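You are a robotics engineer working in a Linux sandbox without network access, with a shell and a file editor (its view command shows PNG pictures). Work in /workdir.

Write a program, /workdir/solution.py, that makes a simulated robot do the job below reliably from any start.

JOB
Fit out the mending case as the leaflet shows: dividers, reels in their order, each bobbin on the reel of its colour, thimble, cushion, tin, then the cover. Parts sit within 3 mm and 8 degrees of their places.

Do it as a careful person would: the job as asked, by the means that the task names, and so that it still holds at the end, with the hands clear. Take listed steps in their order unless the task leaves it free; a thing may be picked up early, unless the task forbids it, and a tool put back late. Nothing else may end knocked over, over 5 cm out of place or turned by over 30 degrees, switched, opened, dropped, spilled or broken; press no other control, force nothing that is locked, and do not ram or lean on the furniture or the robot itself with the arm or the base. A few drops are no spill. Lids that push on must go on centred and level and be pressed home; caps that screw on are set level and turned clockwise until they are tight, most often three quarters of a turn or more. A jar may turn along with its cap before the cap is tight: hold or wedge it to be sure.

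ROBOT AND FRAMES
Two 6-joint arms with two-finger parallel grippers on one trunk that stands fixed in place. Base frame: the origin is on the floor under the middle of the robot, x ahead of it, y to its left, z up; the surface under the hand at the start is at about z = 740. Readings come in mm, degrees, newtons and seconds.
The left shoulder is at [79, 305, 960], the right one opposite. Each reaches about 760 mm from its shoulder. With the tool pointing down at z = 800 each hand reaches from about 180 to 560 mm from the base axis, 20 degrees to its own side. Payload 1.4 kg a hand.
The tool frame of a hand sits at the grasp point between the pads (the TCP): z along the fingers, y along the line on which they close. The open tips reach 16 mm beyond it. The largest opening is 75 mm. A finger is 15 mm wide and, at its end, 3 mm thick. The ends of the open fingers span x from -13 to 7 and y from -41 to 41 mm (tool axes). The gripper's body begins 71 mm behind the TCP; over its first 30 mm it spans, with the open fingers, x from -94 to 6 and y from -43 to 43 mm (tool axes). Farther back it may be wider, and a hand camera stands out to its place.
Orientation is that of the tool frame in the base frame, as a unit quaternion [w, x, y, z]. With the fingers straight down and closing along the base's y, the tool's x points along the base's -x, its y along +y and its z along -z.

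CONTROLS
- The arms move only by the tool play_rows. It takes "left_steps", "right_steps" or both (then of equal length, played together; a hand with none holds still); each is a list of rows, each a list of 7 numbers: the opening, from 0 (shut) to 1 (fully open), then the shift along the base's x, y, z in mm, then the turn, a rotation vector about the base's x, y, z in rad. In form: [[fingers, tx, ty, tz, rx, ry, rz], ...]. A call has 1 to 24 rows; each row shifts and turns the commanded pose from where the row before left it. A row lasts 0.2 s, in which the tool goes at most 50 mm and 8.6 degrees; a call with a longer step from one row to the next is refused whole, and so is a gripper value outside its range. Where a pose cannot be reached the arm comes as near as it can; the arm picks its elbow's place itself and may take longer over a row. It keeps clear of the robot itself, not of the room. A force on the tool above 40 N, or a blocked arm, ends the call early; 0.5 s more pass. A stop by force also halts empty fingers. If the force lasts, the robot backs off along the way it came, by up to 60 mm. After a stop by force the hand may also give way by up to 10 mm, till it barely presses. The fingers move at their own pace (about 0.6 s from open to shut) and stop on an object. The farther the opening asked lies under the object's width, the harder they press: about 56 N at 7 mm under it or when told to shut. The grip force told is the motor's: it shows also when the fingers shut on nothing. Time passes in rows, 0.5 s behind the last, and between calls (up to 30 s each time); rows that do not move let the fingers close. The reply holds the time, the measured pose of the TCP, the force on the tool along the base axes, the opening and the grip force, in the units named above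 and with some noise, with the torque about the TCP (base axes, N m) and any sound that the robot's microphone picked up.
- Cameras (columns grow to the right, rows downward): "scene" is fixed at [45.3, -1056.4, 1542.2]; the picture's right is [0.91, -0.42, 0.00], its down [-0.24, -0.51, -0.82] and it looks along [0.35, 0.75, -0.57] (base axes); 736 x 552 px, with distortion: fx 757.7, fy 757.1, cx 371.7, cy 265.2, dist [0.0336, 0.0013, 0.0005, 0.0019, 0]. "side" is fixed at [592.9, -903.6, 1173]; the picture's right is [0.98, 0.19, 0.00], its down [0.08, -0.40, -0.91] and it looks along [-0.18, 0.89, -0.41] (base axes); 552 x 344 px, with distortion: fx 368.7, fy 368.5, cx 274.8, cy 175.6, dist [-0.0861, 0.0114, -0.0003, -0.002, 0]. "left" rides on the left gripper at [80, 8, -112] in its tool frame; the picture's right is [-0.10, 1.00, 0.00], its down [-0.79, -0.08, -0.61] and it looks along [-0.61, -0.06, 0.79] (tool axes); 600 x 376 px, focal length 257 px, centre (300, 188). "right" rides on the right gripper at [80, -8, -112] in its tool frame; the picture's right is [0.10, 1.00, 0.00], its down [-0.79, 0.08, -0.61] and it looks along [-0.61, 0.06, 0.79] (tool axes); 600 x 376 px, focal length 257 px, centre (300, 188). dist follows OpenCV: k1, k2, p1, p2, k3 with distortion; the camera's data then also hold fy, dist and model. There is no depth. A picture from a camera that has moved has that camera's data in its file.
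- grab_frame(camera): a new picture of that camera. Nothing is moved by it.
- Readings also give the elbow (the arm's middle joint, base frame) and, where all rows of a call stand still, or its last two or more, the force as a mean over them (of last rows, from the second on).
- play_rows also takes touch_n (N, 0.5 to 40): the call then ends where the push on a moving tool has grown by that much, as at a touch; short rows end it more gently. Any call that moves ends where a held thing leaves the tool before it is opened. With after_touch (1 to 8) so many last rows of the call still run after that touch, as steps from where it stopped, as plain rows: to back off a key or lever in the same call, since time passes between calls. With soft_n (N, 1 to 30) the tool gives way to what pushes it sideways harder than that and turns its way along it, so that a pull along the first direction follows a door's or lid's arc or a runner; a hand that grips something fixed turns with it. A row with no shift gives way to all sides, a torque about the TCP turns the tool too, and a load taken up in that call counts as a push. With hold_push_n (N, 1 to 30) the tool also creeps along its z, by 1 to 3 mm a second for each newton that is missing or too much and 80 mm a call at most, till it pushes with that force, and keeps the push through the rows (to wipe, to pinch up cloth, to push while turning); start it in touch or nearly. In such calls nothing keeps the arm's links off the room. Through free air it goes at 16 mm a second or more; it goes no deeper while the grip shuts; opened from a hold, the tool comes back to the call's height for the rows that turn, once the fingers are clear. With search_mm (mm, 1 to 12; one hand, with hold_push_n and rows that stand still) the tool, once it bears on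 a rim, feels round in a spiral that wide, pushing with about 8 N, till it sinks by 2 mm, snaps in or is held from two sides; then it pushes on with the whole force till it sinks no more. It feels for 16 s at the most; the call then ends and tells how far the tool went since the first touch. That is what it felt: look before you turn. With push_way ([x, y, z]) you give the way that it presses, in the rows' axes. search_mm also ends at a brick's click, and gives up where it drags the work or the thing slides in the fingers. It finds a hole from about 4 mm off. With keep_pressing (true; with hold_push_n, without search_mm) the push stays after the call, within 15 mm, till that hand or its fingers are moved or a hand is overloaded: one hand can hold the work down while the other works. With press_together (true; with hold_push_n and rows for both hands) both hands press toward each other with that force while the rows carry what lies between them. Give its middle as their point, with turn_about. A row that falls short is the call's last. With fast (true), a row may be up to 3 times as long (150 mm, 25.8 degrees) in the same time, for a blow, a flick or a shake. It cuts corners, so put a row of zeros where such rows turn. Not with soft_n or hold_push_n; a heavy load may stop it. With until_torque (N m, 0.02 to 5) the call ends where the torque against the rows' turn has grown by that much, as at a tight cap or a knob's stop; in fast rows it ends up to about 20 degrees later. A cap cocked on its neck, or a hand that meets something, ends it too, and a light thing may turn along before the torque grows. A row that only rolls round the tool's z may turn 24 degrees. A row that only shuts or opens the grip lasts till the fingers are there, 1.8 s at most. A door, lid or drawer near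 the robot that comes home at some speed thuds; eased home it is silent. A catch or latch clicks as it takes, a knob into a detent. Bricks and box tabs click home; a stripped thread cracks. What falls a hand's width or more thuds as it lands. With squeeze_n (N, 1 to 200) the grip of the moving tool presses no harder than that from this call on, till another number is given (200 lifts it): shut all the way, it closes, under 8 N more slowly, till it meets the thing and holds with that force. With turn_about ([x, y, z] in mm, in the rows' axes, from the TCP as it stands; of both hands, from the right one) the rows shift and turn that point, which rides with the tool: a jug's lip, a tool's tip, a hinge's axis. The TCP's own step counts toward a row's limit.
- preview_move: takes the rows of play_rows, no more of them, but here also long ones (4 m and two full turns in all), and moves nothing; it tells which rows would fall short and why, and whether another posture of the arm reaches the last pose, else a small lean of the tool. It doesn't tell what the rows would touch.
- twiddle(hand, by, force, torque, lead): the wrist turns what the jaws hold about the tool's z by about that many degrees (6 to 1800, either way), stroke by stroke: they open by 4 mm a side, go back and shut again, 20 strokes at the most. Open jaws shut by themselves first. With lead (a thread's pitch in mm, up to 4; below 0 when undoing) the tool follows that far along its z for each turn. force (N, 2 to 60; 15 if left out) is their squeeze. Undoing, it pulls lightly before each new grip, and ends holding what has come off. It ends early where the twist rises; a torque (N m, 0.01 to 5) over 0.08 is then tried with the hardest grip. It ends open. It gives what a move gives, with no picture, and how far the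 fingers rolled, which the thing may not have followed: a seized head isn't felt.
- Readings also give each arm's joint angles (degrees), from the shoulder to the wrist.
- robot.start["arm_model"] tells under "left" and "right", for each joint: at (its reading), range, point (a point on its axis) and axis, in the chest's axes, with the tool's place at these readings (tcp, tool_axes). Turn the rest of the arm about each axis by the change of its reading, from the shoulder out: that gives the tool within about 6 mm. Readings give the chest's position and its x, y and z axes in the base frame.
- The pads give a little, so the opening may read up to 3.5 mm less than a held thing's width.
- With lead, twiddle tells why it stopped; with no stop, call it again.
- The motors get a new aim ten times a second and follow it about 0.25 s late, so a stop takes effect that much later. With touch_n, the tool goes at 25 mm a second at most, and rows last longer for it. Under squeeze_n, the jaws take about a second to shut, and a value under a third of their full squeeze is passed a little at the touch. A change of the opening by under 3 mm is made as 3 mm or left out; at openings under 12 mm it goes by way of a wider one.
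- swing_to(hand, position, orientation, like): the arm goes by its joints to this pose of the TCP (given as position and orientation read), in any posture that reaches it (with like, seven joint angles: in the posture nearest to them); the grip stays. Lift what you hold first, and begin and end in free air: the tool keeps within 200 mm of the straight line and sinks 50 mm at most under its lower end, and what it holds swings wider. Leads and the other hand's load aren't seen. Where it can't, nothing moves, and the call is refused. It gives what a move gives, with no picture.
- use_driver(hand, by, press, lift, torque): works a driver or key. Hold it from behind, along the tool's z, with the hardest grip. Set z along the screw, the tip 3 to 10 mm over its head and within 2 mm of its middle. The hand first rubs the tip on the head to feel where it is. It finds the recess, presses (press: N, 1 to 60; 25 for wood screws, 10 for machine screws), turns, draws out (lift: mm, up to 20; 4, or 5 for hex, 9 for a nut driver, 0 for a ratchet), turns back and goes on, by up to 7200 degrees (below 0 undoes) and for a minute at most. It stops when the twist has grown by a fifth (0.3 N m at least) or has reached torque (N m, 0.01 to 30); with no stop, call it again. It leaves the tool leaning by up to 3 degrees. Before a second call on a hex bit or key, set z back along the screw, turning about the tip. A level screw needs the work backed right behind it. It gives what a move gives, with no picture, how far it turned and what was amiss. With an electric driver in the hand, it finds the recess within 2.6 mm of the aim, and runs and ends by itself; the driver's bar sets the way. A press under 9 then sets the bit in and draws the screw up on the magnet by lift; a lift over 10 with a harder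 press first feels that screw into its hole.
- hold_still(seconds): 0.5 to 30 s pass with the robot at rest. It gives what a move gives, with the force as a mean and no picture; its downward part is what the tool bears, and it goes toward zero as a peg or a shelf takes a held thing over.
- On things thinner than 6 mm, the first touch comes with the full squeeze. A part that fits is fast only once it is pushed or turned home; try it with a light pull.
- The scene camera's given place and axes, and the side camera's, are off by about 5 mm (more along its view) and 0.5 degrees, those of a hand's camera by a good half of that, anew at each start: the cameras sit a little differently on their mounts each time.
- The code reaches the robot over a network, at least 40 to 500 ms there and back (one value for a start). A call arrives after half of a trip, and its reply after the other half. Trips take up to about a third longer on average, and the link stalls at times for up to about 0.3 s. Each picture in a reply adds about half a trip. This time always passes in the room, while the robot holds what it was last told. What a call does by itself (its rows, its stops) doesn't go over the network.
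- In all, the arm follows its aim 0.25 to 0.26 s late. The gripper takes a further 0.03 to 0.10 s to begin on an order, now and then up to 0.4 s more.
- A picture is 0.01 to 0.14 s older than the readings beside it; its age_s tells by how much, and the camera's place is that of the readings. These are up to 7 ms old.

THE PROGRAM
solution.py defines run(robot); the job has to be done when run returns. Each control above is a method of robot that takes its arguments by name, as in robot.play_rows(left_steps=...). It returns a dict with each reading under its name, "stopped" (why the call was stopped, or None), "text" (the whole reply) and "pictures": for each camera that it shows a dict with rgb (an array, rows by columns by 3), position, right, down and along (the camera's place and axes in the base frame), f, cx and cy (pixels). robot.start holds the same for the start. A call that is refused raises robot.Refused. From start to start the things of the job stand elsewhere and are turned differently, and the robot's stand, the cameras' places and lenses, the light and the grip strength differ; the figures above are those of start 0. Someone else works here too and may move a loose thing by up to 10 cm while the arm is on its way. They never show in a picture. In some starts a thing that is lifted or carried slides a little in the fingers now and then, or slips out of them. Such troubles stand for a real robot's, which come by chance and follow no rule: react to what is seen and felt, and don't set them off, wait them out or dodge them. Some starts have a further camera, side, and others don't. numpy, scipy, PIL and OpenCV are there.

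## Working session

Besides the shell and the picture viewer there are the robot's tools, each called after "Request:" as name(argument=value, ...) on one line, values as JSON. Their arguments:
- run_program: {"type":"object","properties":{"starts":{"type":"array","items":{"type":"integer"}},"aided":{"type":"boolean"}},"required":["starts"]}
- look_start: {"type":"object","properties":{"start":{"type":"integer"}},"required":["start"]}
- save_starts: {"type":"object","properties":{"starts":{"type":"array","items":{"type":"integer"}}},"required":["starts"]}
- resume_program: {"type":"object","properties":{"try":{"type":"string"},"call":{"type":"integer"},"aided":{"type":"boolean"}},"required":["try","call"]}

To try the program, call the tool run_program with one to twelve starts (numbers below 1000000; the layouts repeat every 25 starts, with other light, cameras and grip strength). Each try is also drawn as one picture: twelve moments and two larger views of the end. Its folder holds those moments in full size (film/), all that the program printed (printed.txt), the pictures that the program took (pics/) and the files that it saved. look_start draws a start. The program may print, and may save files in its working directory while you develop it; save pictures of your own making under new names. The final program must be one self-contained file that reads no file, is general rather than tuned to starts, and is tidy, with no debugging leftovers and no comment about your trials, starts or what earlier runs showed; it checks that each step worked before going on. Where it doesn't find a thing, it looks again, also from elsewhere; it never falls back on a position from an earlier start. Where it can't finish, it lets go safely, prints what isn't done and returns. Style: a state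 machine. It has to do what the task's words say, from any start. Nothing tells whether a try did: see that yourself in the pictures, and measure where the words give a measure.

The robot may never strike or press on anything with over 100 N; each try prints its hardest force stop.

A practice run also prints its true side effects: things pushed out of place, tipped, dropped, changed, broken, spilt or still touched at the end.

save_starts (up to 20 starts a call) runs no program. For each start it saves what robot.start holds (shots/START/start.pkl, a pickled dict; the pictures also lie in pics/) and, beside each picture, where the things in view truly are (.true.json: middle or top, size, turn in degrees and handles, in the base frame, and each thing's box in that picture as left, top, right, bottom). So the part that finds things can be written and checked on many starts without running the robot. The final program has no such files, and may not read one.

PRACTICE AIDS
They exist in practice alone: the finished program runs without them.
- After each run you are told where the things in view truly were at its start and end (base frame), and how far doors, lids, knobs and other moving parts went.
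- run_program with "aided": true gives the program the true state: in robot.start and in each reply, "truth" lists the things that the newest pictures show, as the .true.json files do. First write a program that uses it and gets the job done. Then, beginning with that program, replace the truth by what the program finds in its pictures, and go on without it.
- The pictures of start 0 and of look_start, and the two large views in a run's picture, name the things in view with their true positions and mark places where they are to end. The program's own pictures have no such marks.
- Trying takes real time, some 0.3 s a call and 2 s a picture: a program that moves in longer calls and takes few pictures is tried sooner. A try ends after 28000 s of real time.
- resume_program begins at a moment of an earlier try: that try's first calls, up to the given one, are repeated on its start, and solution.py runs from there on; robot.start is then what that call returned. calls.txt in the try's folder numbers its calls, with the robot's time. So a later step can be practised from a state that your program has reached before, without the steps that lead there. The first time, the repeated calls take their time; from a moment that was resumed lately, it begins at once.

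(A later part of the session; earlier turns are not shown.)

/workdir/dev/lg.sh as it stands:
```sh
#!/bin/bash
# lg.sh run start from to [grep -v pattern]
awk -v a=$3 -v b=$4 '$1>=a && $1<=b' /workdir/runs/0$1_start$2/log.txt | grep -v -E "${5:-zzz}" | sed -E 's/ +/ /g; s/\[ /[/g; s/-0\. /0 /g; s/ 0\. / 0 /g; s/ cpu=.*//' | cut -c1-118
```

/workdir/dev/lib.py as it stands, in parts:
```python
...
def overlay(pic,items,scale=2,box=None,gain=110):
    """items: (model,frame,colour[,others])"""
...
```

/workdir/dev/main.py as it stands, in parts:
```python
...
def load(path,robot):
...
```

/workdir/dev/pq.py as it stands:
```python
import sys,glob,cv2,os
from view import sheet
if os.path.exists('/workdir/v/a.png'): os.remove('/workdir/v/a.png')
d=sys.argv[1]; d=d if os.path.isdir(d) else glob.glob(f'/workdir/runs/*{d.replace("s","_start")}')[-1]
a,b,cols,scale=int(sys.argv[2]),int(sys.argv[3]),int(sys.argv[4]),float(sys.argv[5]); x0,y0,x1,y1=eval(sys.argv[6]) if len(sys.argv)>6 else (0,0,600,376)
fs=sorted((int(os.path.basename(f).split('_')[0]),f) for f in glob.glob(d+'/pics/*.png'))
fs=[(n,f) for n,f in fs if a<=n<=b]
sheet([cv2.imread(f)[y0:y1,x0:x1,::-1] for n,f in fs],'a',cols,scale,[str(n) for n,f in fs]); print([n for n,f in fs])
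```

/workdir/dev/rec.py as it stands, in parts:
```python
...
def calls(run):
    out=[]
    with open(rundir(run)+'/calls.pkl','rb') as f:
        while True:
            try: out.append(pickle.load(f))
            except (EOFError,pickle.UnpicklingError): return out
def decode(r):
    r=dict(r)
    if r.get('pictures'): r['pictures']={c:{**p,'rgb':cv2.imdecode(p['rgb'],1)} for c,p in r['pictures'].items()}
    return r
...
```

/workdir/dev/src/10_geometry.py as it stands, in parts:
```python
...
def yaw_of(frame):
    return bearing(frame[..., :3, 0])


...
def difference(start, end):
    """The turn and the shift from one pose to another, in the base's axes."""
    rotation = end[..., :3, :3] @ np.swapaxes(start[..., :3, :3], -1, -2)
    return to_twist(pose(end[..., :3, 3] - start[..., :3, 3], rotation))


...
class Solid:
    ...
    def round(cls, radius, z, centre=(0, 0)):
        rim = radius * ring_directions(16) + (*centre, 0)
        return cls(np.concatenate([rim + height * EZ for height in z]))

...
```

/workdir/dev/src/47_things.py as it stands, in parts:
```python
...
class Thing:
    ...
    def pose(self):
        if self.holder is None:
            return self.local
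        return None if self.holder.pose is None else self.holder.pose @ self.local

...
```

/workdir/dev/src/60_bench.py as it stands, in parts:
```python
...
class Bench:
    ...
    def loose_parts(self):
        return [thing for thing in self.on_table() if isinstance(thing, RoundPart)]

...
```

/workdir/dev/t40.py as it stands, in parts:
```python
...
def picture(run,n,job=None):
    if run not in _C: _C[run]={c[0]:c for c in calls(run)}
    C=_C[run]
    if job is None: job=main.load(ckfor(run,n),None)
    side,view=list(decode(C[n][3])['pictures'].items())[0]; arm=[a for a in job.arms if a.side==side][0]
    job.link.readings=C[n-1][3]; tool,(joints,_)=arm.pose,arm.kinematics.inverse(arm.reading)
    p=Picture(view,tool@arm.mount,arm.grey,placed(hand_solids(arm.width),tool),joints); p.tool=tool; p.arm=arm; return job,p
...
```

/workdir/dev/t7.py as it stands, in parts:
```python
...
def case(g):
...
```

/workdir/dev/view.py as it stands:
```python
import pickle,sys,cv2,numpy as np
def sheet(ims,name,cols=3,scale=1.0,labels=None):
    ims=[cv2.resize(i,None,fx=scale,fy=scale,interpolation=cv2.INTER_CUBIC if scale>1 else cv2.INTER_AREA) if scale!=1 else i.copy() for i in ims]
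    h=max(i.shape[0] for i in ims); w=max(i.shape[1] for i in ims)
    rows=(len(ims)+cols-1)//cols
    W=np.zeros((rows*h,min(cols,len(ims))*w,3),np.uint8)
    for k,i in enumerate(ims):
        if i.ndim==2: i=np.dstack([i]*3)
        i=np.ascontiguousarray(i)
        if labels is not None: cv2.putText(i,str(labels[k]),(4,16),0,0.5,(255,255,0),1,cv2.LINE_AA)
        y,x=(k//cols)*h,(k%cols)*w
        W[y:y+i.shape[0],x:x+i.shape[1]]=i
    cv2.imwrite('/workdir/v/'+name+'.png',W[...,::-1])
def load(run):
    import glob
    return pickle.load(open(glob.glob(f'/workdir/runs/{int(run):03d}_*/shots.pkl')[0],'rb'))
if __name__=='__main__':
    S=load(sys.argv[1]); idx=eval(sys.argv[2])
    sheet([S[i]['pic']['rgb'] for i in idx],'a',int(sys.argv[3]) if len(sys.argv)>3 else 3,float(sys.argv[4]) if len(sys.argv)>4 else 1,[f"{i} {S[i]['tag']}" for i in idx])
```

View /workdir/v/a.png

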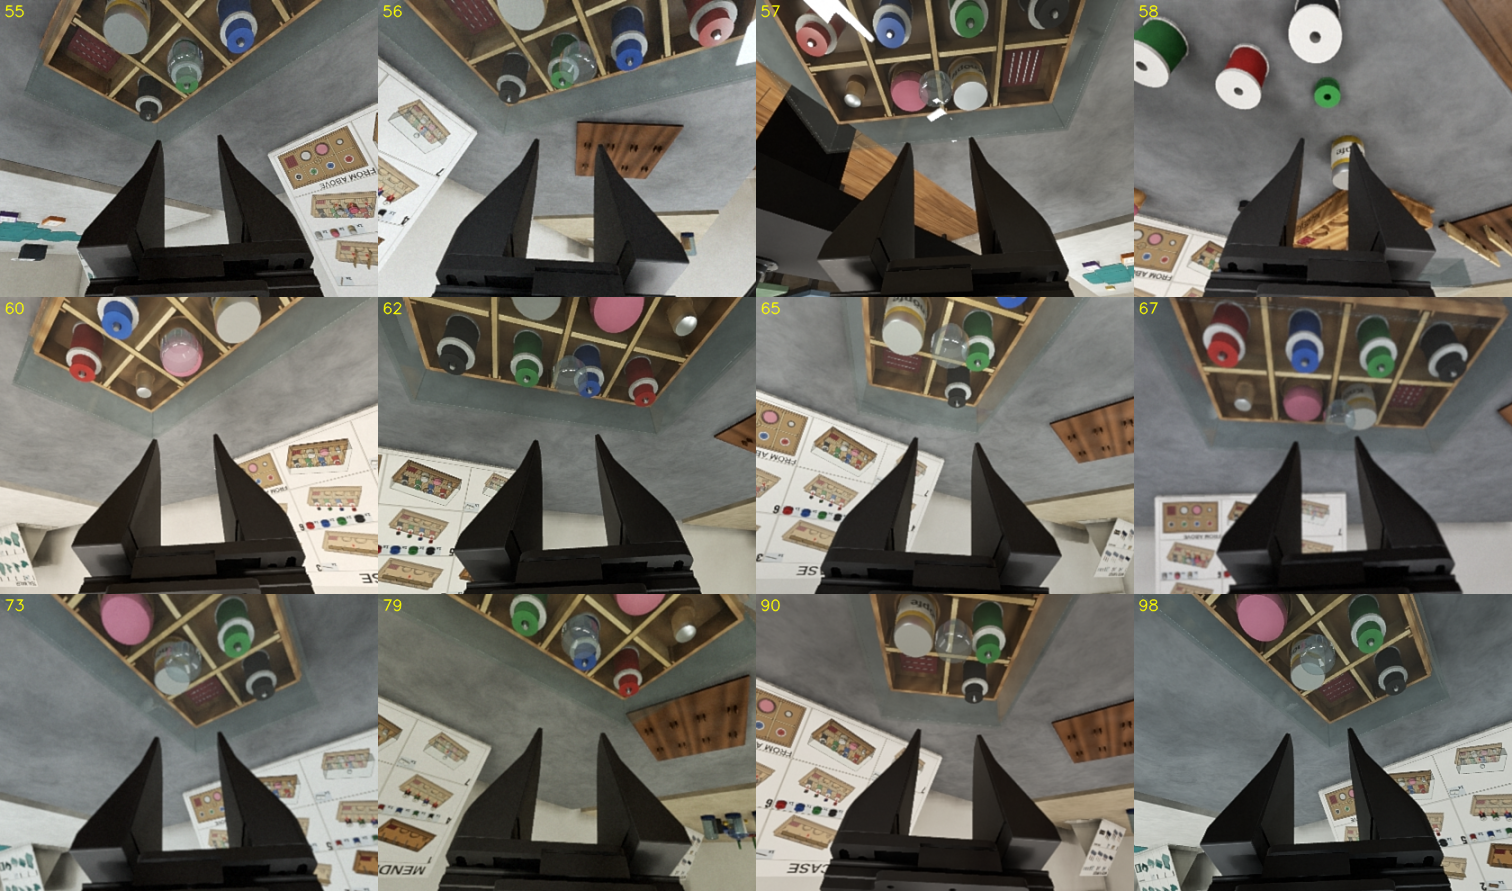

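```bash
cd /workdir/dev; ./lg.sh 35 79 180 260 "STATE PLAN|RECOVER" | head -70; echo ......; ./lg.sh 35 79 410 510 "STATE PLAN|RECOVER" | head -90
```

```text
181 fit case 3 0.82 165 [1.4 0.1 0.4 -1.2 0.3 3.1]
186 fit case 3 0.78 241 [0.1 0 -0.1 1.9 -0.1 2.2]
186 STATE PICK long divider left tilt 15 cost 48 from [530. 345.] yaw 81 to [0. 0.] yaw 0 seat True t=207
190 fit long divider 3 0.81 110 [0. 0 0.2 0.9 -2. 1. ]
193 fit long divider 3 0.74 113 [0 0.1 0 -0.7 0.5 -0.5]
197 hold long divider [-0.1 0 0.1 0.3 -0.5 -0.3] F [0.3 0 -0.2] w 3.2
201 fit long divider 3 0.58 35 [0. -0.1 -0.2 -0.6 0 -0.4]
201 fit long divider 3 0.64 38 [0. 0.1 -0.2 1.1 -0.4 1. ]
201 fit long divider 3 0.42 25 [0 0.1 0 0.9 0.6 0.8]
201 STATE SEAT t=225
204 fit case 3 0.96 267 [-0.3 -0.3 0 -1.3 2.9 -0.8]
204 fit long divider 3 0.65 39 [0. 0 0.4 0.4 0.1 -0.6]
204 fit long divider 3 0.73 44 [0. 0 0.2 0.8 -0.5 -0.4]
204 fit long divider 3 0.66 39 [0. 0 0.1 0 -0.7 0 ]
210 fit case 3 0.96 271 [0 -0.2 0 0.8 -1.1 -1.4]
210 sight 3.5 [0. 0 0.2 -0.7 2.9 1.6] F [-2.3 0.7 -0.3] w 3.2
214 fit case 3 0.95 258 [-0.1 -0.4 -0.1 1. -0.6 -0.9]
214 sight 1.2 [-0.1 0.2 0.3 -0.3 0.6 -0.2] F [1.9 -0.8 -0.7] w 3.2
220 fit case 3 0.96 232 [-0.5 -0.2 0 -0.7 -1.5 -5.8]
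220 sight 5.1 [0.3 1.9 0.4 -4.9 0.3 13.5] F [-3.4 1.8 21.2] w 3.0
220 lower False [0.3 1.9 0.4 -4.9 0.3 13.5] F [-3.4 1.8 21.2]
221 PRINT SEAT: the long divider does not go in
222 STATE PICK long divider left tilt 15 cost 101 from [470. 41.] yaw -77 to [580. 200.] yaw -90 seat False t=249
222 STATE SET_DOWN t=249
225 fit long divider 3 0.85 51 [0. -0.1 0 0.5 -0.1 -1.4]
225 fit long divider 3 0.68 41 [0. 0 -0.1 0 -0.5 -0.5]
225 fit long divider 3 0.68 41 [0. 0.1 -0.1 0 -0.6 0.7]
232 fit long divider 3 0.72 61 [0. 0 -0.4 1.6 0.3 0.8]
232 STATE PICK long divider left tilt 25 cost 39 from [579. 199.] yaw -90 to [0. 0.] yaw 0 seat True t=259
236 fit long divider 3 0.99 130 [0 0 0 1.8 0.6 0.3]
239 fit long divider 3 0.54 78 [0. 0 -0.8 0.1 -4.3 -0.5]
239 fit long divider 5 0.94 137 [0. -0.1 0 0.2 -5.5 -0.6]
242 hold long divider [-0.1 -0.1 -0.1 0.8 -1.1 0.4] F [1.4 -0.3 0.1] w 3.2
246 fit long divider 3 0.55 34 [0. -0.1 0.2 -0.1 -0.2 -0.7]
246 fit long divider 3 0.67 43 [0. 0 0.4 0.4 -0.8 -0.3]
246 fit long divider 3 0.52 32 [0. 0.1 0.4 0 -1. 0.7]
246 STATE SEAT t=271
249 fit case 3 0.90 254 [-0.2 -0.2 0.3 -1.4 2.9 -0.5]
249 fit long divider 3 0.75 47 [0. -0.1 0.1 0.8 -0.2 -0.8]
249 fit long divider 3 0.73 47 [0. 0 0.2 0.4 -0.6 0.5]
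249 fit long divider 3 0.57 36 [0 0.1 0.2 0 -0.8 1.5]
252 fit case 3 0.94 273 [-0.2 -0.2 -0.2 1.6 -2. -0.4]
252 sight 2.5 [0.1 0 0.3 -1.2 1.5 -0.1] F [0.6 0.4 0.9] w 3.2
257 fit case 3 0.92 263 [-0.3 -0.3 0 -0.9 1.1 -0.5]
257 sight 1.3 [0.1 0.1 0.1 1.1 -0.4 -0.4] F [0.6 -0.5 -0.5] w 3.2
......
412 fit red reel 3 0.95 93 [0. 0 0 0.8 -0.5 0.2]
412 STATE PICK red reel left tilt 30 cost 46 from [601. 18.] yaw -30 to [-90. 33.] yaw 45 seat True t=442
417 fit red reel 3 0.73 67 [0. 0 0 8.1 0.8 0 ]
420 fit red reel 3 0.83 79 [0 0 0 0.6 0.8 0.7]
420 fit red reel 3 0.83 79 [0 0 0 0.6 0.8 0.7]
424 hold red reel [-0.2 -0.1 -0.1 0.9 -0.6 1.5] F [-6.3 2.8 -0.2] w 28.2
428 fit red reel 3 0.14 10 [0 0.1 0 -0.5 -0.6 -0.7]
428 fit red reel 3 0.10 8 [0. 0 0. -0.1 0 -0.3]
428 fit red reel 3 0.02 2 [0 0 0 0.2 -0.1 0 ]
428 STATE SEAT t=464
431 fit case 3 0.06 44 [-0.1 -0.3 -0.4 -0.9 0.7 0.3]
431 fit case 5 0.08 63 [-0.1 -0.5 -1.2 -1.3 3.8 0.2]
431 PRINT SEAT: the case is not where it was
431 STATE SEARCH t=466
438 found case [478.5 42.8 740.4] -77.3
438 STATE PICK red reel left tilt 30 cost 27 from [240. 443.] yaw 34 to [-90. 33.] yaw 0 seat True t=478
438 STATE SEAT t=478
442 fit case 3 0.62 342 [0.3 0.2 -0.2 -0.4 -4.7 0.3]
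442 fit red reel 3 0.17 12 [0 0 0. -0.5 -0.6 -0.7]
442 fit red reel 3 0.15 12 [0 0 0 -0.3 -0.5 -0.2]
442 fit red reel 3 0.06 5 [0 0 0. -0.2 -0.4 0 ]
446 fit case 3 0.78 368 [0.2 0.1 0.1 2.5 -1.6 -0.3]
446 sight 3.0 [0.3 0.2 0.1 -2.6 1.5 0.7] F [0. 0.7 -0.7] w 28.2
449 fit case 3 0.78 374 [0.1 0.1 0.1 -0.7 0.2 -0.3]
449 sight 0.2 [0. -0.1 -0.2 -0.2 0 0.6] F [0.5 0.2 -0.5] w 28.2
450 lower False [0.1 -0.1 -0.1 0.4 1.5 50.2] F [2.5 0.4 5.2]
453 fit case 3 0.81 444 [0.2 -0.1 0 -0.1 1.4 0.1]
453 fit red reel 3 0.05 4 [0. 0 0 -0.4 0.1 -0.7]
453 fit red reel 3 0.10 8 [0. 0 0 0 0.2 -0.2]
453 fit red reel 3 0.08 6 [0 0 0 0. -0.4 0 ]
457 fit case 3 0.80 386 [0.1 0.2 0 0.2 -1.2 -0.5]
457 sight 0.5 [0. -0.1 -0.1 -0.1 0.5 1.3] F [0.2 -0.7 0.1] w 28.2
458 lower False [0. -0.2 -0.1 -0.7 0.6 50. ] F [1. 1. 5.1]
461 fit case 3 0.82 444 [0.2 0 0 -0.6 1.1 0 ]
461 fit red reel 3 0.08 6 [0 0.1 0 -0.6 -0.4 -0.6]
461 fit red reel 3 0.14 11 [0 0 0 0 -0.1 -0.2]
461 fit red reel 3 0.08 7 [0. 0 0 -0.3 -0.2 -0.3]
465 fit case 3 0.79 389 [0.1 0.1 -0.1 0.5 -1.3 -0.6]
465 sight 1.9 [0.1 -0.1 0.2 -1.5 1.2 1.2] F [-1.4 1.1 0 ] w 28.2
468 fit case 3 0.79 374 [0.2 0.1 0 0.6 0 -0.4]
468 sight 0.8 [0 -0.1 0.2 -0.6 0.6 -0.9] F [-0.7 0.6 -0.5] w 28.2
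469 lower False [0 -0.3 0.4 1.7 1.1 49.4] F [2. 0.3 9.2]
470 PRINT SEAT: the red reel does not go in
471 STATE PICK red reel left tilt 30 cost 76 from [488. 134.] yaw -77 to [580. 200.] yaw -15 seat False t=514
471 STATE SET_DOWN t=514
474 fit red reel 3 0.11 8 [0 0 0. -0.3 -0.6 -0.6]
474 fit red reel 3 0.10 8 [0. 0 0 0.4 0.4 -0.1]
474 fit red reel 3 0.03 2 [0 0 0 0.1 -0.2 0 ]
481 fit red reel 3 0.77 74 [0. 0 0. 2.6 1.4 0.2]
481 STATE PICK red reel left tilt 15 cost 21 from [583. 200.] yaw -15 to [-90. 33.] yaw 30 seat True t=524
485 fit red reel 3 0.12 11 [0. 0 0 -0.3 1.3 0 ]
485 fit red reel 5 0.15 14 [0 0 0 -4.2 1.7 0 ]
485 PRINT PICK: the red reel is not where it was
486 STATE SEARCH t=528
492 found red reel [585.8 200.6 739.9] 0.0
492 STATE PICK red reel left tilt 15 cost 23 from [586. 201.] yaw -15 to [-90. 33.] yaw 30 seat True t=534
496 fit red reel 3 0.75 66 [0. 0 0 5.9 1.6 0.1]
499 fit red reel 3 0.71 69 [0. 0 0 -1.5 0 -0.4]
503 hold red reel [0.1 -0.2 0 -1.5 0.7 -1.3] F [6. -0.7 0.8] w 27.8
507 fit red reel 3 0.55 40 [0 0 0 -3.3 -0.4 -1.8]
507 fit red reel 3 0.63 46 [0 0.2 0 -1. -0.6 0.2]
507 fit red reel 3 0.61 45 [0 0.7 0 0.3 -0.7 1.5]
507 STATE SEAT t=548
510 fit case 3 0.77 497 [-0.3 -0.4 0.1 -1.3 1.6 -0.9]
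510 fit red reel 3 0.63 47 [0 -0.6 0 0.1 0.2 -0.3]
510 fit red reel 3 0.55 40 [0 0.3 0 2.3 -0.1 1.8]
510 fit red reel 3 0.14 11 [0. 0 0 0.1 0.3 -0.1]
```

```bash
cd /workdir/dev; python pq.py 035s79 415 510 4 0.62; cat t40.py; sed -n 1,22p lib.py
```

```text
[416, 422, 425, 428, 434, 437, 443, 446, 453, 459, 462, 470, 473, 478, 481, 485, 489, 492, 496, 501, 505, 509]
"""replay a run from a checkpoint and collect the pictures as the job saw them"""
from lib import *
import main,glob,os
from rec import *
def ckfor(run,n):
    fs=sorted(glob.glob(rundir(run)+'/ck/*.pk'),key=lambda f:(int(os.path.basename(f).split('_')[0]),os.path.getmtime(f)))
    return [f for f in fs if int(os.path.basename(f).split('_')[0])<n][-1]
def replay(run,n,stop=10**9):
    f=ckfor(run,n); r=Replay(run,stop,int(os.path.basename(f).split('_')[0])); return r,main.load(f,r)
_C={}
def picture(run,n,job=None):
    if run not in _C: _C[run]={c[0]:c for c in calls(run)}
    C=_C[run]
    if job is None: job=main.load(ckfor(run,n),None)
    side,view=list(decode(C[n][3])['pictures'].items())[0]; arm=[a for a in job.arms if a.side==side][0]
    job.link.readings=C[n-1][3]; tool,(joints,_)=arm.pose,arm.kinematics.inverse(arm.reading)
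    p=Picture(view,tool@arm.mount,arm.grey,placed(hand_solids(arm.width),tool),joints); p.tool=tool; p.arm=arm; return job,p
def traced(run,n0,n1):
    """replay from the checkpoint before n0 with the old sources' logic; yields nothing, use hooks"""
import glob as _g,os as _o
for _f in sorted(_g.glob('/workdir/dev/src/*.py')): exec(compile(open(_f).read(),_f,'exec'))
import pickle
from view import sheet,load
np.set_printoptions(precision=2,suppress=True,linewidth=200)
def campose(p):
    R=np.array([p['right'],p['down'],p['along']]).T
    return pose(p['position'],Rotation.from_matrix(R).as_matrix())
def overlay(pic,items,scale=2,box=None,gain=110):
    """items: (model,frame,colour[,others])"""
    if box is None: box=(0,0,*pic.size)
    x0,y0,x1,y1=[int(v) for v in box]; x0=max(x0,0); y0=max(y0,0)
    img=cv2.resize(np.clip(pic.rgb[y0:y1,x0:x1]*gain,0,255).astype(np.uint8),None,fx=scale,fy=scale,interpolation=cv2.INTER_CUBIC)
    for model,frame,col,*o in items:
        if isinstance(model,np.ndarray): P=apply(frame,model)
        else:
            e=model.edges_seen_from(apply(inv(frame),pic.eye)); P=apply(frame,e[:,0]); P=P[pic.shows(P,*o)]
        for u in (pic.project(P)-[x0,y0]+.5)*scale-.5:
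            if np.abs(u).max()<1e4: cv2.circle(img,(int(u[0]*16),int(u[1]*16)),14,col,-1,cv2.LINE_AA,4)
    return img
def around(pic,point,r=45):
    u=pic.project(np.array(point,float)); u=np.clip(u,r,pic.size-r); return (*(u-r),*(u+r))
```

View /workdir/v/a.png

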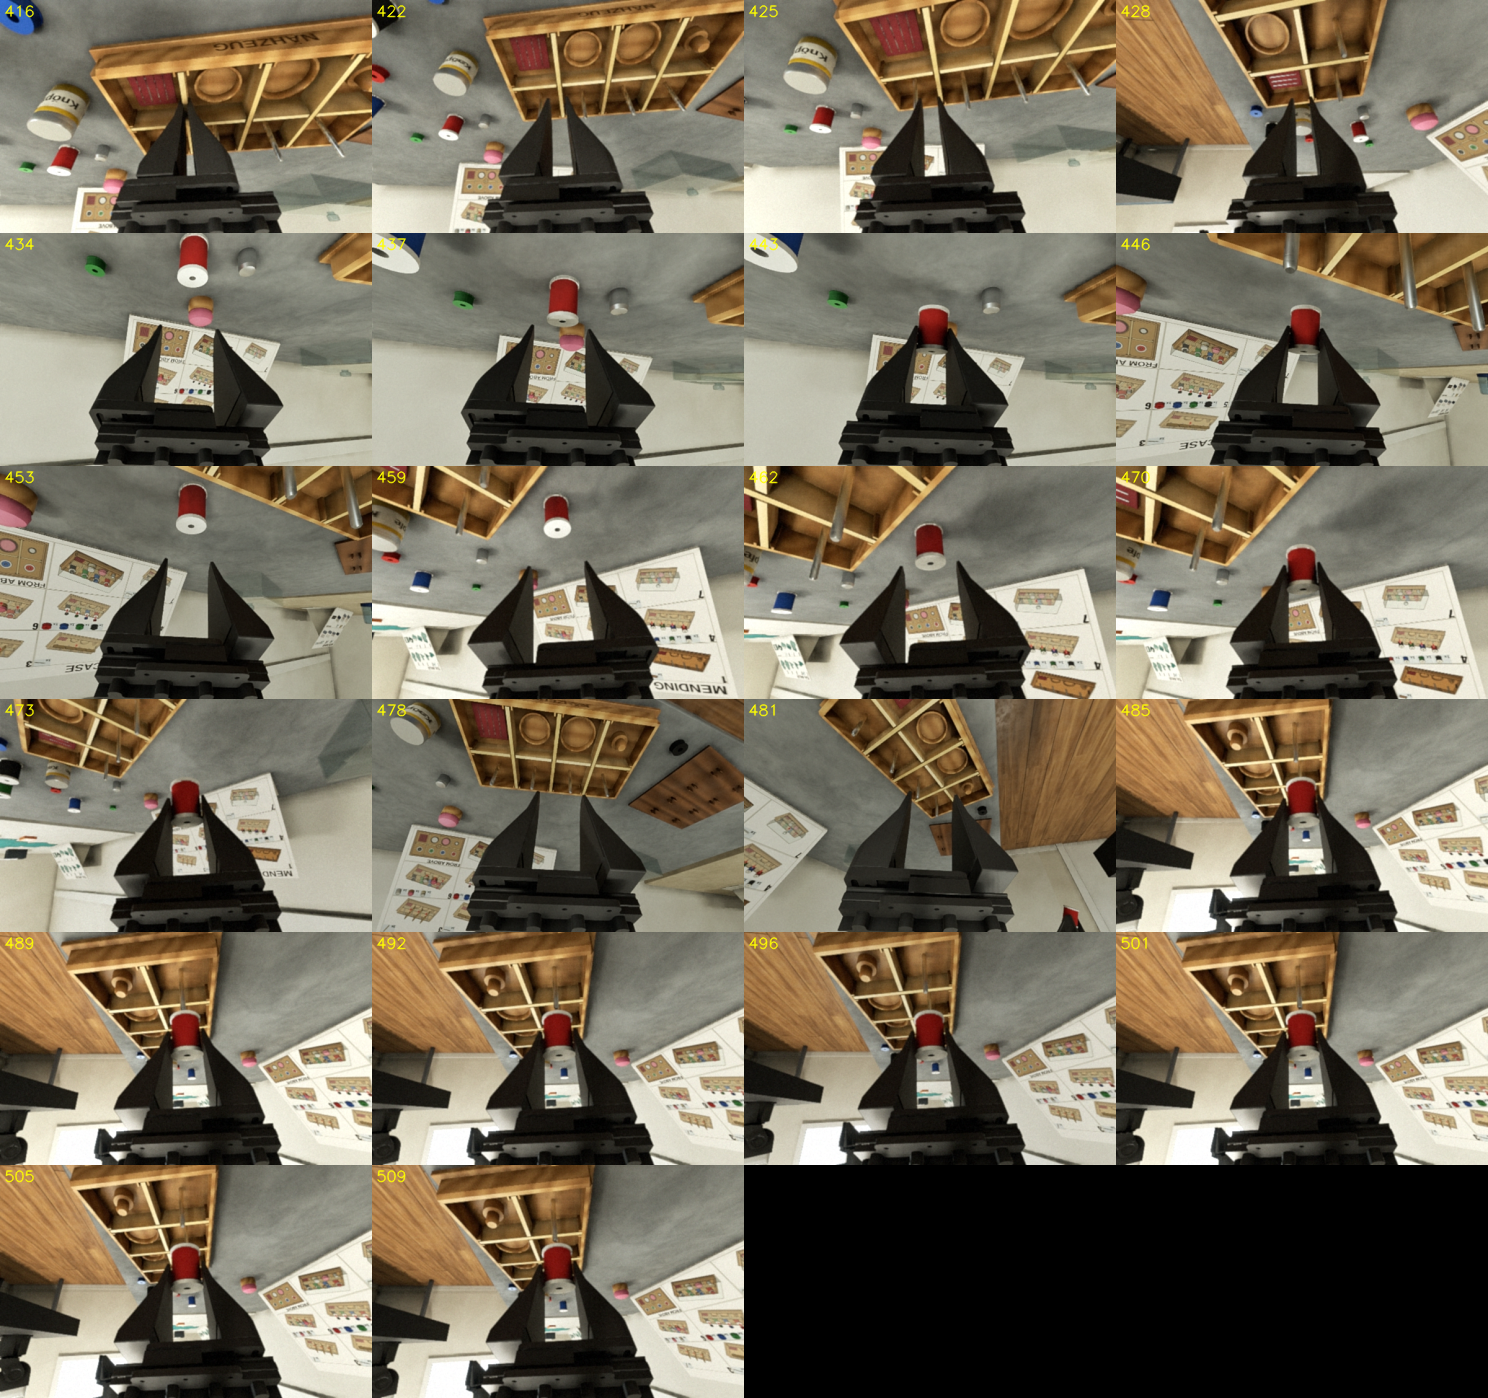

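```bash
cd /workdir/dev; cat > t81.py <<'E'
from t40 import *
ims=[];lab=[]
for n,ck in ((417,'412_PICK'),(428,'428_SEAT'),(431,'428_SEAT'),(442,'438_SEAT'),(485,'481_PICK'),(507,'507_SEAT')):
    job=main.load(f'/workdir/runs/035_start79/ck/{ck}.pk',None)
    job,p=picture('035s79',n,job)
    reel=job.bench.parts[4]
    items=[(reel.model,reel.pose,(0,255,0))]
    if job.case.pose is not None: items.append((job.case.model,job.case.pose,(0,255,255)))
    ims.append(overlay(p,items,2,(150,0,450,230))); lab.append(n)
    print(n,p.joints.round() if hasattr(p,'joints') else '',difference(p.arm.reading,p.tool).round(1))
for a in job.arms: print(a.side,{k:np.round(v,1) for k,v in a.kinematics.__dict__.items()})
sheet(ims,'a',3,0.85,lab)
E
python t81.py; cat src/40_kinematics.py
```

```text
# ---------------------------------------------------------------- kinematics and calibration

UPPER_ARM, FOREARM, FOREARM_BEND, WRIST = 264.0, 252.2, 13.76, 74.0
WRIST_TO_TCP = np.array([44.0, 0.0, 166.3])
JOINT_RANGE = np.array([(-110, 110), (-25, 110), (30, 168), (-86, 86), (-84, 84), (-115, 115)])
LONGEST_STRETCH = 513.0

# What an arm's errors are expected to be and how widely they vary: the zeros of its six joints,
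# the pose of its stand, the pose of its gripper, and five ways in which it sags.
USUAL_ERRORS = np.r_[np.zeros(18), 0.35, 1.0, 0.9, 0.0, 0.0]
ERROR_SPREAD = np.r_[[2.0] * 6, 0.7, 1.0, 0.7, 5, 5, 5, [0.4] * 3, [1.5] * 3, 0.4, 0.5, 0.5, 2, 2]


class Kinematics:
    """One arm's geometry as its motors read it, and the errors by which it truly differs."""

    def __init__(self, sign):
        self.shoulder = np.array([60.0, 300.0 * sign, 960.0])
        self.errors = USUAL_ERRORS.copy()

    def forward(self, joints):
        swing, lift, elbow, pitch, lean, roll = np.moveaxis(joints, -1, 0)
        wrist = 20 * EX + sum(length * turn(EY, angle)[..., 2] for length, angle in (
            (UPPER_ARM, lift), (FOREARM, lift + elbow - FOREARM_BEND),
            (WRIST, lift + elbow + pitch)))
        rotation = turn(EY, lift + elbow + pitch) @ turn(EX, lean) @ turn(EZ, roll)
        stand = pose(self.shoulder, turn(EZ, swing))
        return stand @ pose(wrist + rotation @ WRIST_TO_TCP, rotation)

    def inverse(self, reading):
        """The joint angles for a pose as it is read, and how far the arm is stretched there."""
        rotation = reading[..., :3, :3]
        wrist = reading[..., :3, 3] - rotation @ WRIST_TO_TCP - self.shoulder
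        swing = bearing(wrist)
        hand = np.moveaxis(turn(EZ, -swing) @ rotation, (-2, -1), (0, 1))
        pitch, roll = np.arctan2(hand[0, 2], hand[2, 2]), np.arctan2(hand[1, 0], hand[1, 1])
        lean = np.arcsin(np.clip(-hand[1, 2], -1, 1))
        out = norm(wrist[..., :2], axis=-1) - 20 - WRIST * np.sin(pitch)
        up = wrist[..., 2] - WRIST * np.cos(pitch)
        stretch = np.hypot(out, up)
        cosine = (stretch ** 2 - UPPER_ARM ** 2 - FOREARM ** 2) / (2 * UPPER_ARM * FOREARM)
        bend = np.arccos(np.clip(cosine, -1, 1))
        lift = np.arctan2(out, up) - np.arctan2(FOREARM * np.sin(bend),
                                                UPPER_ARM + FOREARM * np.cos(bend))
        elbow = bend + np.radians(FOREARM_BEND)
        rest = np.degrees([lift, elbow, pitch % (2 * np.pi) - lift - elbow, lean, roll])
        return np.stack([swing, *rest], -1), stretch

    def true_pose(self, joints, errors=None):
        errors = self.errors if errors is None else errors
        _, lift, elbow, pitch, lean, _ = np.radians(np.moveaxis(joints, -1, 0))
        forearm, hand = np.sin(lift + elbow - np.radians(FOREARM_BEND)) - 1, lift + elbow + pitch
        sag, none = errors[18:], np.zeros_like(lift)
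        sag = np.stack([none, sag[0] * np.sin(lift) + sag[3] * forearm, sag[4] * forearm,
                        sag[1] * np.sin(hand), sag[2] * np.sin(lean) * np.cos(hand), none], -1)
        stand = pose(self.shoulder) @ from_twist(errors[6:12]) @ pose(-self.shoulder)
        return stand @ self.forward(joints + errors[:6] + sag) @ from_twist(errors[12:18])

    def truth_for(self, reading):
        joints, _ = self.inverse(reading)
        return self.true_pose(joints) @ inv(self.forward(joints)) @ reading

    def reading_for(self, target):
        reading = target
        for _ in range(4):
            reading = reading @ inv(self.truth_for(reading)) @ target
        return reading

    def slack(self, target):
        """How far inside its limits the arm is at a true pose (degrees, or mm of stretch)."""
        joints, stretch = self.inverse(self.reading_for(target))
        inside = np.minimum(joints - JOINT_RANGE[:, 0], JOINT_RANGE[:, 1] - joints).min(-1)
        return np.minimum(inside, LONGEST_STRETCH - stretch)


class Calibration:
    """Finds both arms' errors from what their cameras saw of things that stood still."""

    def __init__(self, arms):
        self.arms, self.landmarks, self.sightings = arms, [], []

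    def new_landmark(self, frame):
        self.landmarks.append([*frame[:2, 3], yaw_of(frame)])
        return len(self.landmarks) - 1

    def add(self, landmark, arm, picture, fit):
        tool = inv(fit.pose) @ picture.camera @ inv(arm.mount)
        carry = twists_into(tool)
        scatter = 0.5 * carry @ inv(fit.information + 1e-4 * np.eye(6)) @ carry.T
        scatter += np.diag([0.15] * 3 + [0.6] * 3) ** 2
        whiten = inv(np.linalg.cholesky(scatter))
        self.sightings.append((self.arms.index(arm), landmark, picture.joints, tool, whiten))

    def solve(self):
        which, landmark, joints, tool, whiten = map(np.array, zip(*self.sightings))
        split = len(self.arms) * len(USUAL_ERRORS)

        def misfit(values):
            errors, marks = values[:split].reshape(len(self.arms), -1), values[split:]
            x, y, yaw = marks.reshape(-1, 3)[landmark].T
            seen = pose(np.c_[x, y, np.full(len(x), TABLE)], turn(EZ, yaw)) @ tool
            for k, arm in enumerate(self.arms):
                own = which == k
                if own.any():
                    seen[own] = inv(arm.kinematics.true_pose(joints[own], errors[k])) @ seen[own]
            off = np.einsum("nij,nj->ni", whiten, to_twist(seen))
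            off /= (1 + (off ** 2).sum(1, keepdims=True) / 20) ** 0.4
            return np.r_[off.ravel(), ((errors - USUAL_ERRORS) / ERROR_SPREAD).ravel()]

        start = np.concatenate([*(arm.kinematics.errors for arm in self.arms), *self.landmarks])
        values = least_squares(misfit, start, x_scale="jac", max_nfev=15, ftol=1e-3).x
        for arm, errors in zip(self.arms, np.split(values[:split], len(self.arms))):
            arm.kinematics.errors = errors
        self.landmarks = list(values[split:].reshape(-1, 3))Traceback (most recent call last):
  File "/workdir/dev/t81.py", line 5, in <module>
    job,p=picture('035s79',n,job)
          ~~~~~~~^^^^^^^^^^^^^^^^
  File "/workdir/dev/t40.py", line 12, in picture
    if run not in _C: _C[run]={c[0]:c for c in calls(run)}
                                               ~~~~~^^^^^
  File "/workdir/dev/rec.py", line 23, in calls
    with open(rundir(run)+'/calls.pkl','rb') as f:
         ~~~~^^^^^^^^^^^^^^^^^^^^^^^^^^^^^^^
FileNotFoundError: [Errno 2] No such file or directory: '/workdir/runs/035s79/calls.pkl'
```

```bash
cd /workdir/dev; sed -i "s/'035s79'/'035_start79'/" t81.py; python t81.py
```

```text
417 [-28.  66.  35.  42.   2.   3.] [  2.6   5.7   0.9 -15.   14.6 -17.5]
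428 [-28.  72.  31.  42.   1.   3.] [  2.6   5.7   0.9 -15.6  14.9 -17.3]
431 [-20.  27. 100.  18.   7.  11.] [  1.9   6.    0.9 -16.2  10.6 -13.9]
442 [-16.  35.  86.  38.  27.  59.] [  1.9   6.1   0.9 -18.8   8.7 -10.6]
485 [-12.  62.  41.  56.   1.   4.] [  1.    6.    1.  -19.2   9.4 -11.1]
507 [-11.  64.  44.  50.   1.   5.] [  0.9   6.    1.  -19.7   9.3 -11.2]
right {'shoulder': array([  60., -300.,  960.]), 'errors': array([-0.4,  1.2, -1.3,  4.2, -1.4, -2.1, -0.3, -0.6, -0. , -0. , -0.9, -0.2,  0.2, -0.3, -0.1, -0.3,  0.6,  0.5,  0.4,  1.1,  0.9, -0.2, -0.1])}
left {'shoulder': array([ 60., 300., 960.]), 'errors': array([ 0.4,  0.9, -0.4,  5. , -0.3, -0.6, -0. , -0.1,  0.1,  0. ,  0.9,  0.3,  0.3,  0.1, -0. , -2. , -0.4,  1.6,  0.2,  0.9,  0.3, -0. , -0.1])}
```

View /workdir/v/a.png

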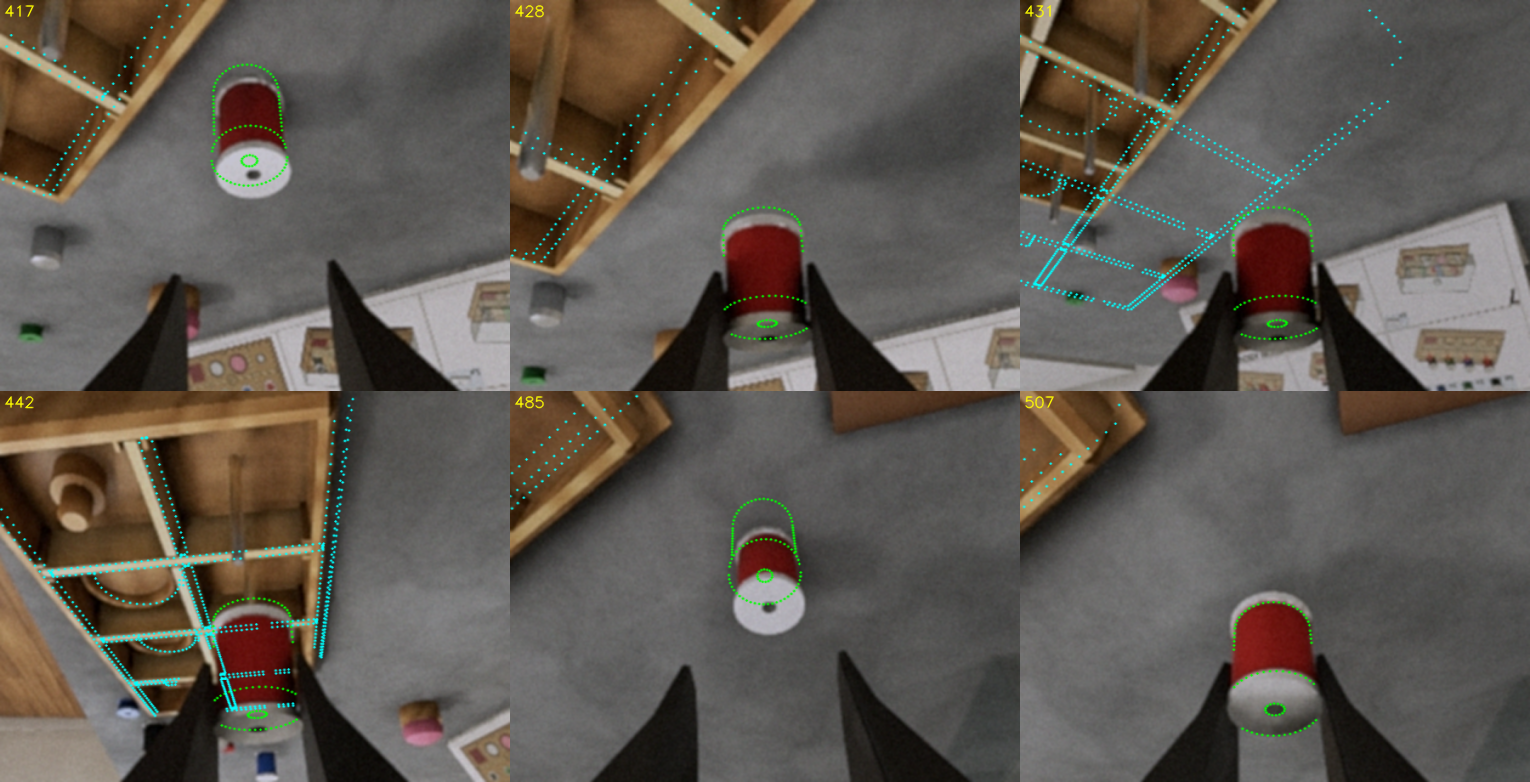

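```bash
cd /workdir/dev; cat rec.py | head -50; cat > t82.py <<'E'
from t40 import *
import sys
C={c[0]:c for c in calls('035_start79')}
for n in range(424,443):
    c=C[n]; r=decode(c[3])
    if c[1]=='grab_frame':
        side,v=list(r['pictures'].items())[0]; print(n,c[1],side,np.round(v['position'],1),v.get('age_s'))
    else:
        rows=[v for k,v in c[2].items() if 'steps' in k]
        print(n,c[1],list(c[2])[0],len(rows[0]) if rows else '',np.sum(rows[0],0)[1:].round(2) if rows else '',r['time'],r['left_position'],r['left_joint angles'],r['stopped'])
E
python t82.py
```

```text
"""dev recorder / replayer"""
import pickle,os,glob,time,cv2,numpy as np
class Recorder:
    def __init__(s,robot,first=0):
        s._r=robot; s.start=robot.start; s.Refused=robot.Refused; s.n=first; s._f=open('calls.pkl','wb'); s._put('start',{},robot.start); s.truth=robot.start.get('truth')
    def _put(s,name,kw,r):
        r=dict(r)
        if r.get('pictures'): r['pictures']={c:{**p,'rgb':cv2.imencode('.png',np.asarray(p['rgb']),[cv2.IMWRITE_PNG_COMPRESSION,1])[1]} for c,p in r['pictures'].items()}
        pickle.dump((s.n,name,kw,r),s._f); s._f.flush()
    def __getattr__(s,name):
        if name.startswith('_'): raise AttributeError(name)
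        def f(**kw):
            s.n+=1
            try: r=getattr(s._r,name)(**kw)
            except s.Refused as e: s._put(name,kw,{'refused':str(e)}); raise
            s._put(name,kw,r)
            if r.get('truth'): s.truth=r['truth']
            return r
        return f
def rundir(run): return glob.glob(f'/workdir/runs/{int(run):03d}_*')[0] if str(run).isdigit() else '/workdir/runs/'+run
def calls(run):
    out=[]
    with open(rundir(run)+'/calls.pkl','rb') as f:
        while True:
            try: out.append(pickle.load(f))
            except (EOFError,pickle.UnpicklingError): return out
def decode(r):
    r=dict(r)
    if r.get('pictures'): r['pictures']={c:{**p,'rgb':cv2.imdecode(p['rgb'],1)} for c,p in r['pictures'].items()}
    return r
class End(BaseException): pass
class Replay:
    class Refused(Exception): pass
    def __init__(s,run,stop=10**9,after=None):
        s.c=calls(run); s.i=0 if after is None else after-s.c[0][0]; s.start=decode(s.c[s.i][3]); s.n=s.c[s.i][0]; s.stop=stop; s.truth=s.start.get('truth')
    def __getattr__(s,name):
        if name.startswith('_'): raise AttributeError(name)
        def f(**kw):
            s.i+=1
            if s.i>=len(s.c) or s.c[s.i][0]>s.stop: raise End('end')
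            s.n,nm,k,r=s.c[s.i]
            if nm!=name: raise End(f'diverged at {s.n}: wanted {name}, logged {nm}')
            if 'refused' in r: raise s.Refused(r['refused'])
            if r.get('truth'): s.truth=r['truth']
            return decode(r)
        return f
424 play_rows squeeze_n 1 [0. 0. 0. 0. 0. 0.] 460.3 [621.5, 2.2, 792.8] [27.7, 76.1, 0.0, 30.3, 37.2, 88.5, -2.9] None
425 play_rows left_steps 3 [-1.94  0.93 13.49 -0.   -0.   -0.  ] 461.5 [615.5, 6.4, 800.9] [27.7, 73.5, 0.0, 33.2, 38.0, 88.6, -3.0] None
426 play_rows left_steps 2 [-6.12  4.26 21.09  0.01  0.02  0.  ] 462.4 [613.9, 6.2, 827.2] [27.8, 71.3, 0.0, 31.8, 41.2, 88.8, -3.0] None
427 hold_still seconds   463.5 [613.8, 6.7, 826.6] [27.8, 71.5, 0.0, 31.4, 41.6, 88.8, -3.0] None
428 grab_frame left [506.6  80.7 871.5] 0.018
429 play_rows left_steps 5 [-110.08  117.66   48.69    0.     -0.02   -0.04] 465.2 [500.7, 124.6, 870.9] [20.4, 27.6, 0.0, 99.8, 18.1, 83.4, -11.0] None
430 hold_still seconds   466.3 [501.5, 125.4, 874.5] [20.3, 27.1, 0.0, 100.0, 17.8, 83.4, -11.1] None
431 grab_frame left [397.  203.3 918.8] 0.042
432 play_rows left_steps 13 [-236.78  332.8    76.68   -0.02    0.52    1.17] 469.9 [267.2, 459.2, 950.7] [-37.0, 2.1, 0.0, 108.4, 63.5, 89.9, -3.6] None
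433 play_rows right_steps 17 [191.93 508.91 -41.59   0.01  -0.26   0.86] 474.0 [266.7, 459.1, 949.9] [-37.0, 2.1, 0.0, 108.6, 63.5, 89.9, -3.6] None
434 hold_still seconds   475.0 [266.8, 459.0, 949.8] [-37.0, 2.1, 0.0, 108.6, 63.5, 89.9, -3.6] None
435 grab_frame right [345.   19.  980.9] 0.025
436 play_rows right_steps 7 [ 12.16 -31.47  -0.5   -0.05  -0.03   0.87] 477.4 [266.8, 458.9, 949.8] [-37.0, 2.1, 0.0, 108.6, 63.5, 89.9, -3.6] None
437 hold_still seconds   478.4 [266.8, 458.8, 949.8] [-37.0, 2.1, 0.0, 108.6, 63.5, 89.9, -3.6] None
438 grab_frame right [414.3 -80.2 982.5] 0.028
439 play_rows right_steps 16 [-203.89 -477.8    42.89   -0.06    0.26   -1.73] 483.6 [266.8, 458.8, 949.7] [-37.0, 2.1, 0.0, 108.6, 63.5, 89.9, -3.6] None
440 play_rows left_steps 15 [ 243.83 -324.79  -78.46   -0.17   -0.54   -1.94] 487.2 [507.6, 132.6, 870.2] [15.5, 34.7, 0.0, 86.5, 37.6, 63.3, -58.8] None
441 hold_still seconds   488.3 [507.7, 132.5, 870.4] [15.5, 34.7, 0.0, 86.5, 37.6, 63.3, -58.8] None
442 grab_frame left [484.5 259.5 920.9] 0.044
```

```bash
cd /workdir/dev; cat > t81.py <<'E'
from t40 import *
ims=[];lab=[]
for n,ck in ((428,'428_SEAT'),(431,'428_SEAT'),(435,'428_SEAT'),(442,'428_SEAT')):
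    job=main.load(f'/workdir/runs/035_start79/ck/{ck}.pk',None)
    job,p=picture('035_start79',n,job)
    items=[(q.model,q.pose,(0,255,0)) for q in job.bench.loose_parts()]
    items.append((job.case.model,job.case.pose,(0,255,255))); print(job.case.pose[:3,3],yaw_of(job.case.pose))
    ims.append(overlay(p,items,2,(0,0,600,300))); lab.append(n)
sheet(ims,'a',2,0.62,lab)
E
python t81.py; ./lg.sh 35 79 340 412 "STATE PLAN|RECOVER|fit (short|red)" | grep -E "STATE|case|PRINT"
```

```text
[476.91  38.32 739.6 ] -77.33821084669073
[476.91  38.32 739.6 ] -77.33821084669073
[476.91  38.32 739.6 ] -77.33821084669073
[476.91  38.32 739.6 ] -77.33821084669073
342 STATE CHECK t=366
344 fit case 3 0.91 702 [-0.5 -0.9 0 1.5 0.8 -1.1]
347 fit case 3 0.86 588 [-0.5 -0.5 -0.2 -0.1 -1.3 0.3]
350 fit case 3 0.89 480 [-0.3 -0.4 0.1 2. -1.3 -0.5]
350 PRINT in place: short divider 2
350 STATE PICK short divider 3 left tilt 15 cost 63 from [411. 364.] yaw 81 to [60. 0.] yaw 90 seat True t=374
364 STATE SEAT t=390
367 fit case 3 0.90 637 [-0.6 -0.7 0 -0.7 3.3 -0.4]
370 fit case 3 0.92 647 [-0.6 -0.8 0.1 1.3 1.4 -0.9]
376 fit case 3 0.88 494 [-0.4 -0.5 0.2 -2.2 -0.8 -2.3]
380 STATE CHECK t=406
382 fit case 3 0.86 705 [-0.7 -0.7 -0.1 3.8 2.3 0.2]
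385 fit case 3 0.89 605 [-0.5 -0.3 0 -2.6 -3.7 1.5]
388 fit case 3 0.76 363 [-0.2 -0.3 -0.1 1.9 -0.3 -0.4]
388 PRINT in place: short divider 3
388 STATE PICK red reel right tilt 40 cost 95 from [620. -193.] yaw 15 to [600. 20.] yaw 30 seat False t=414
402 STATE SET_DOWN t=433
412 STATE PICK red reel left tilt 30 cost 46 from [601. 18.] yaw -30 to [-90. 33.] yaw 45 seat True t=442
```

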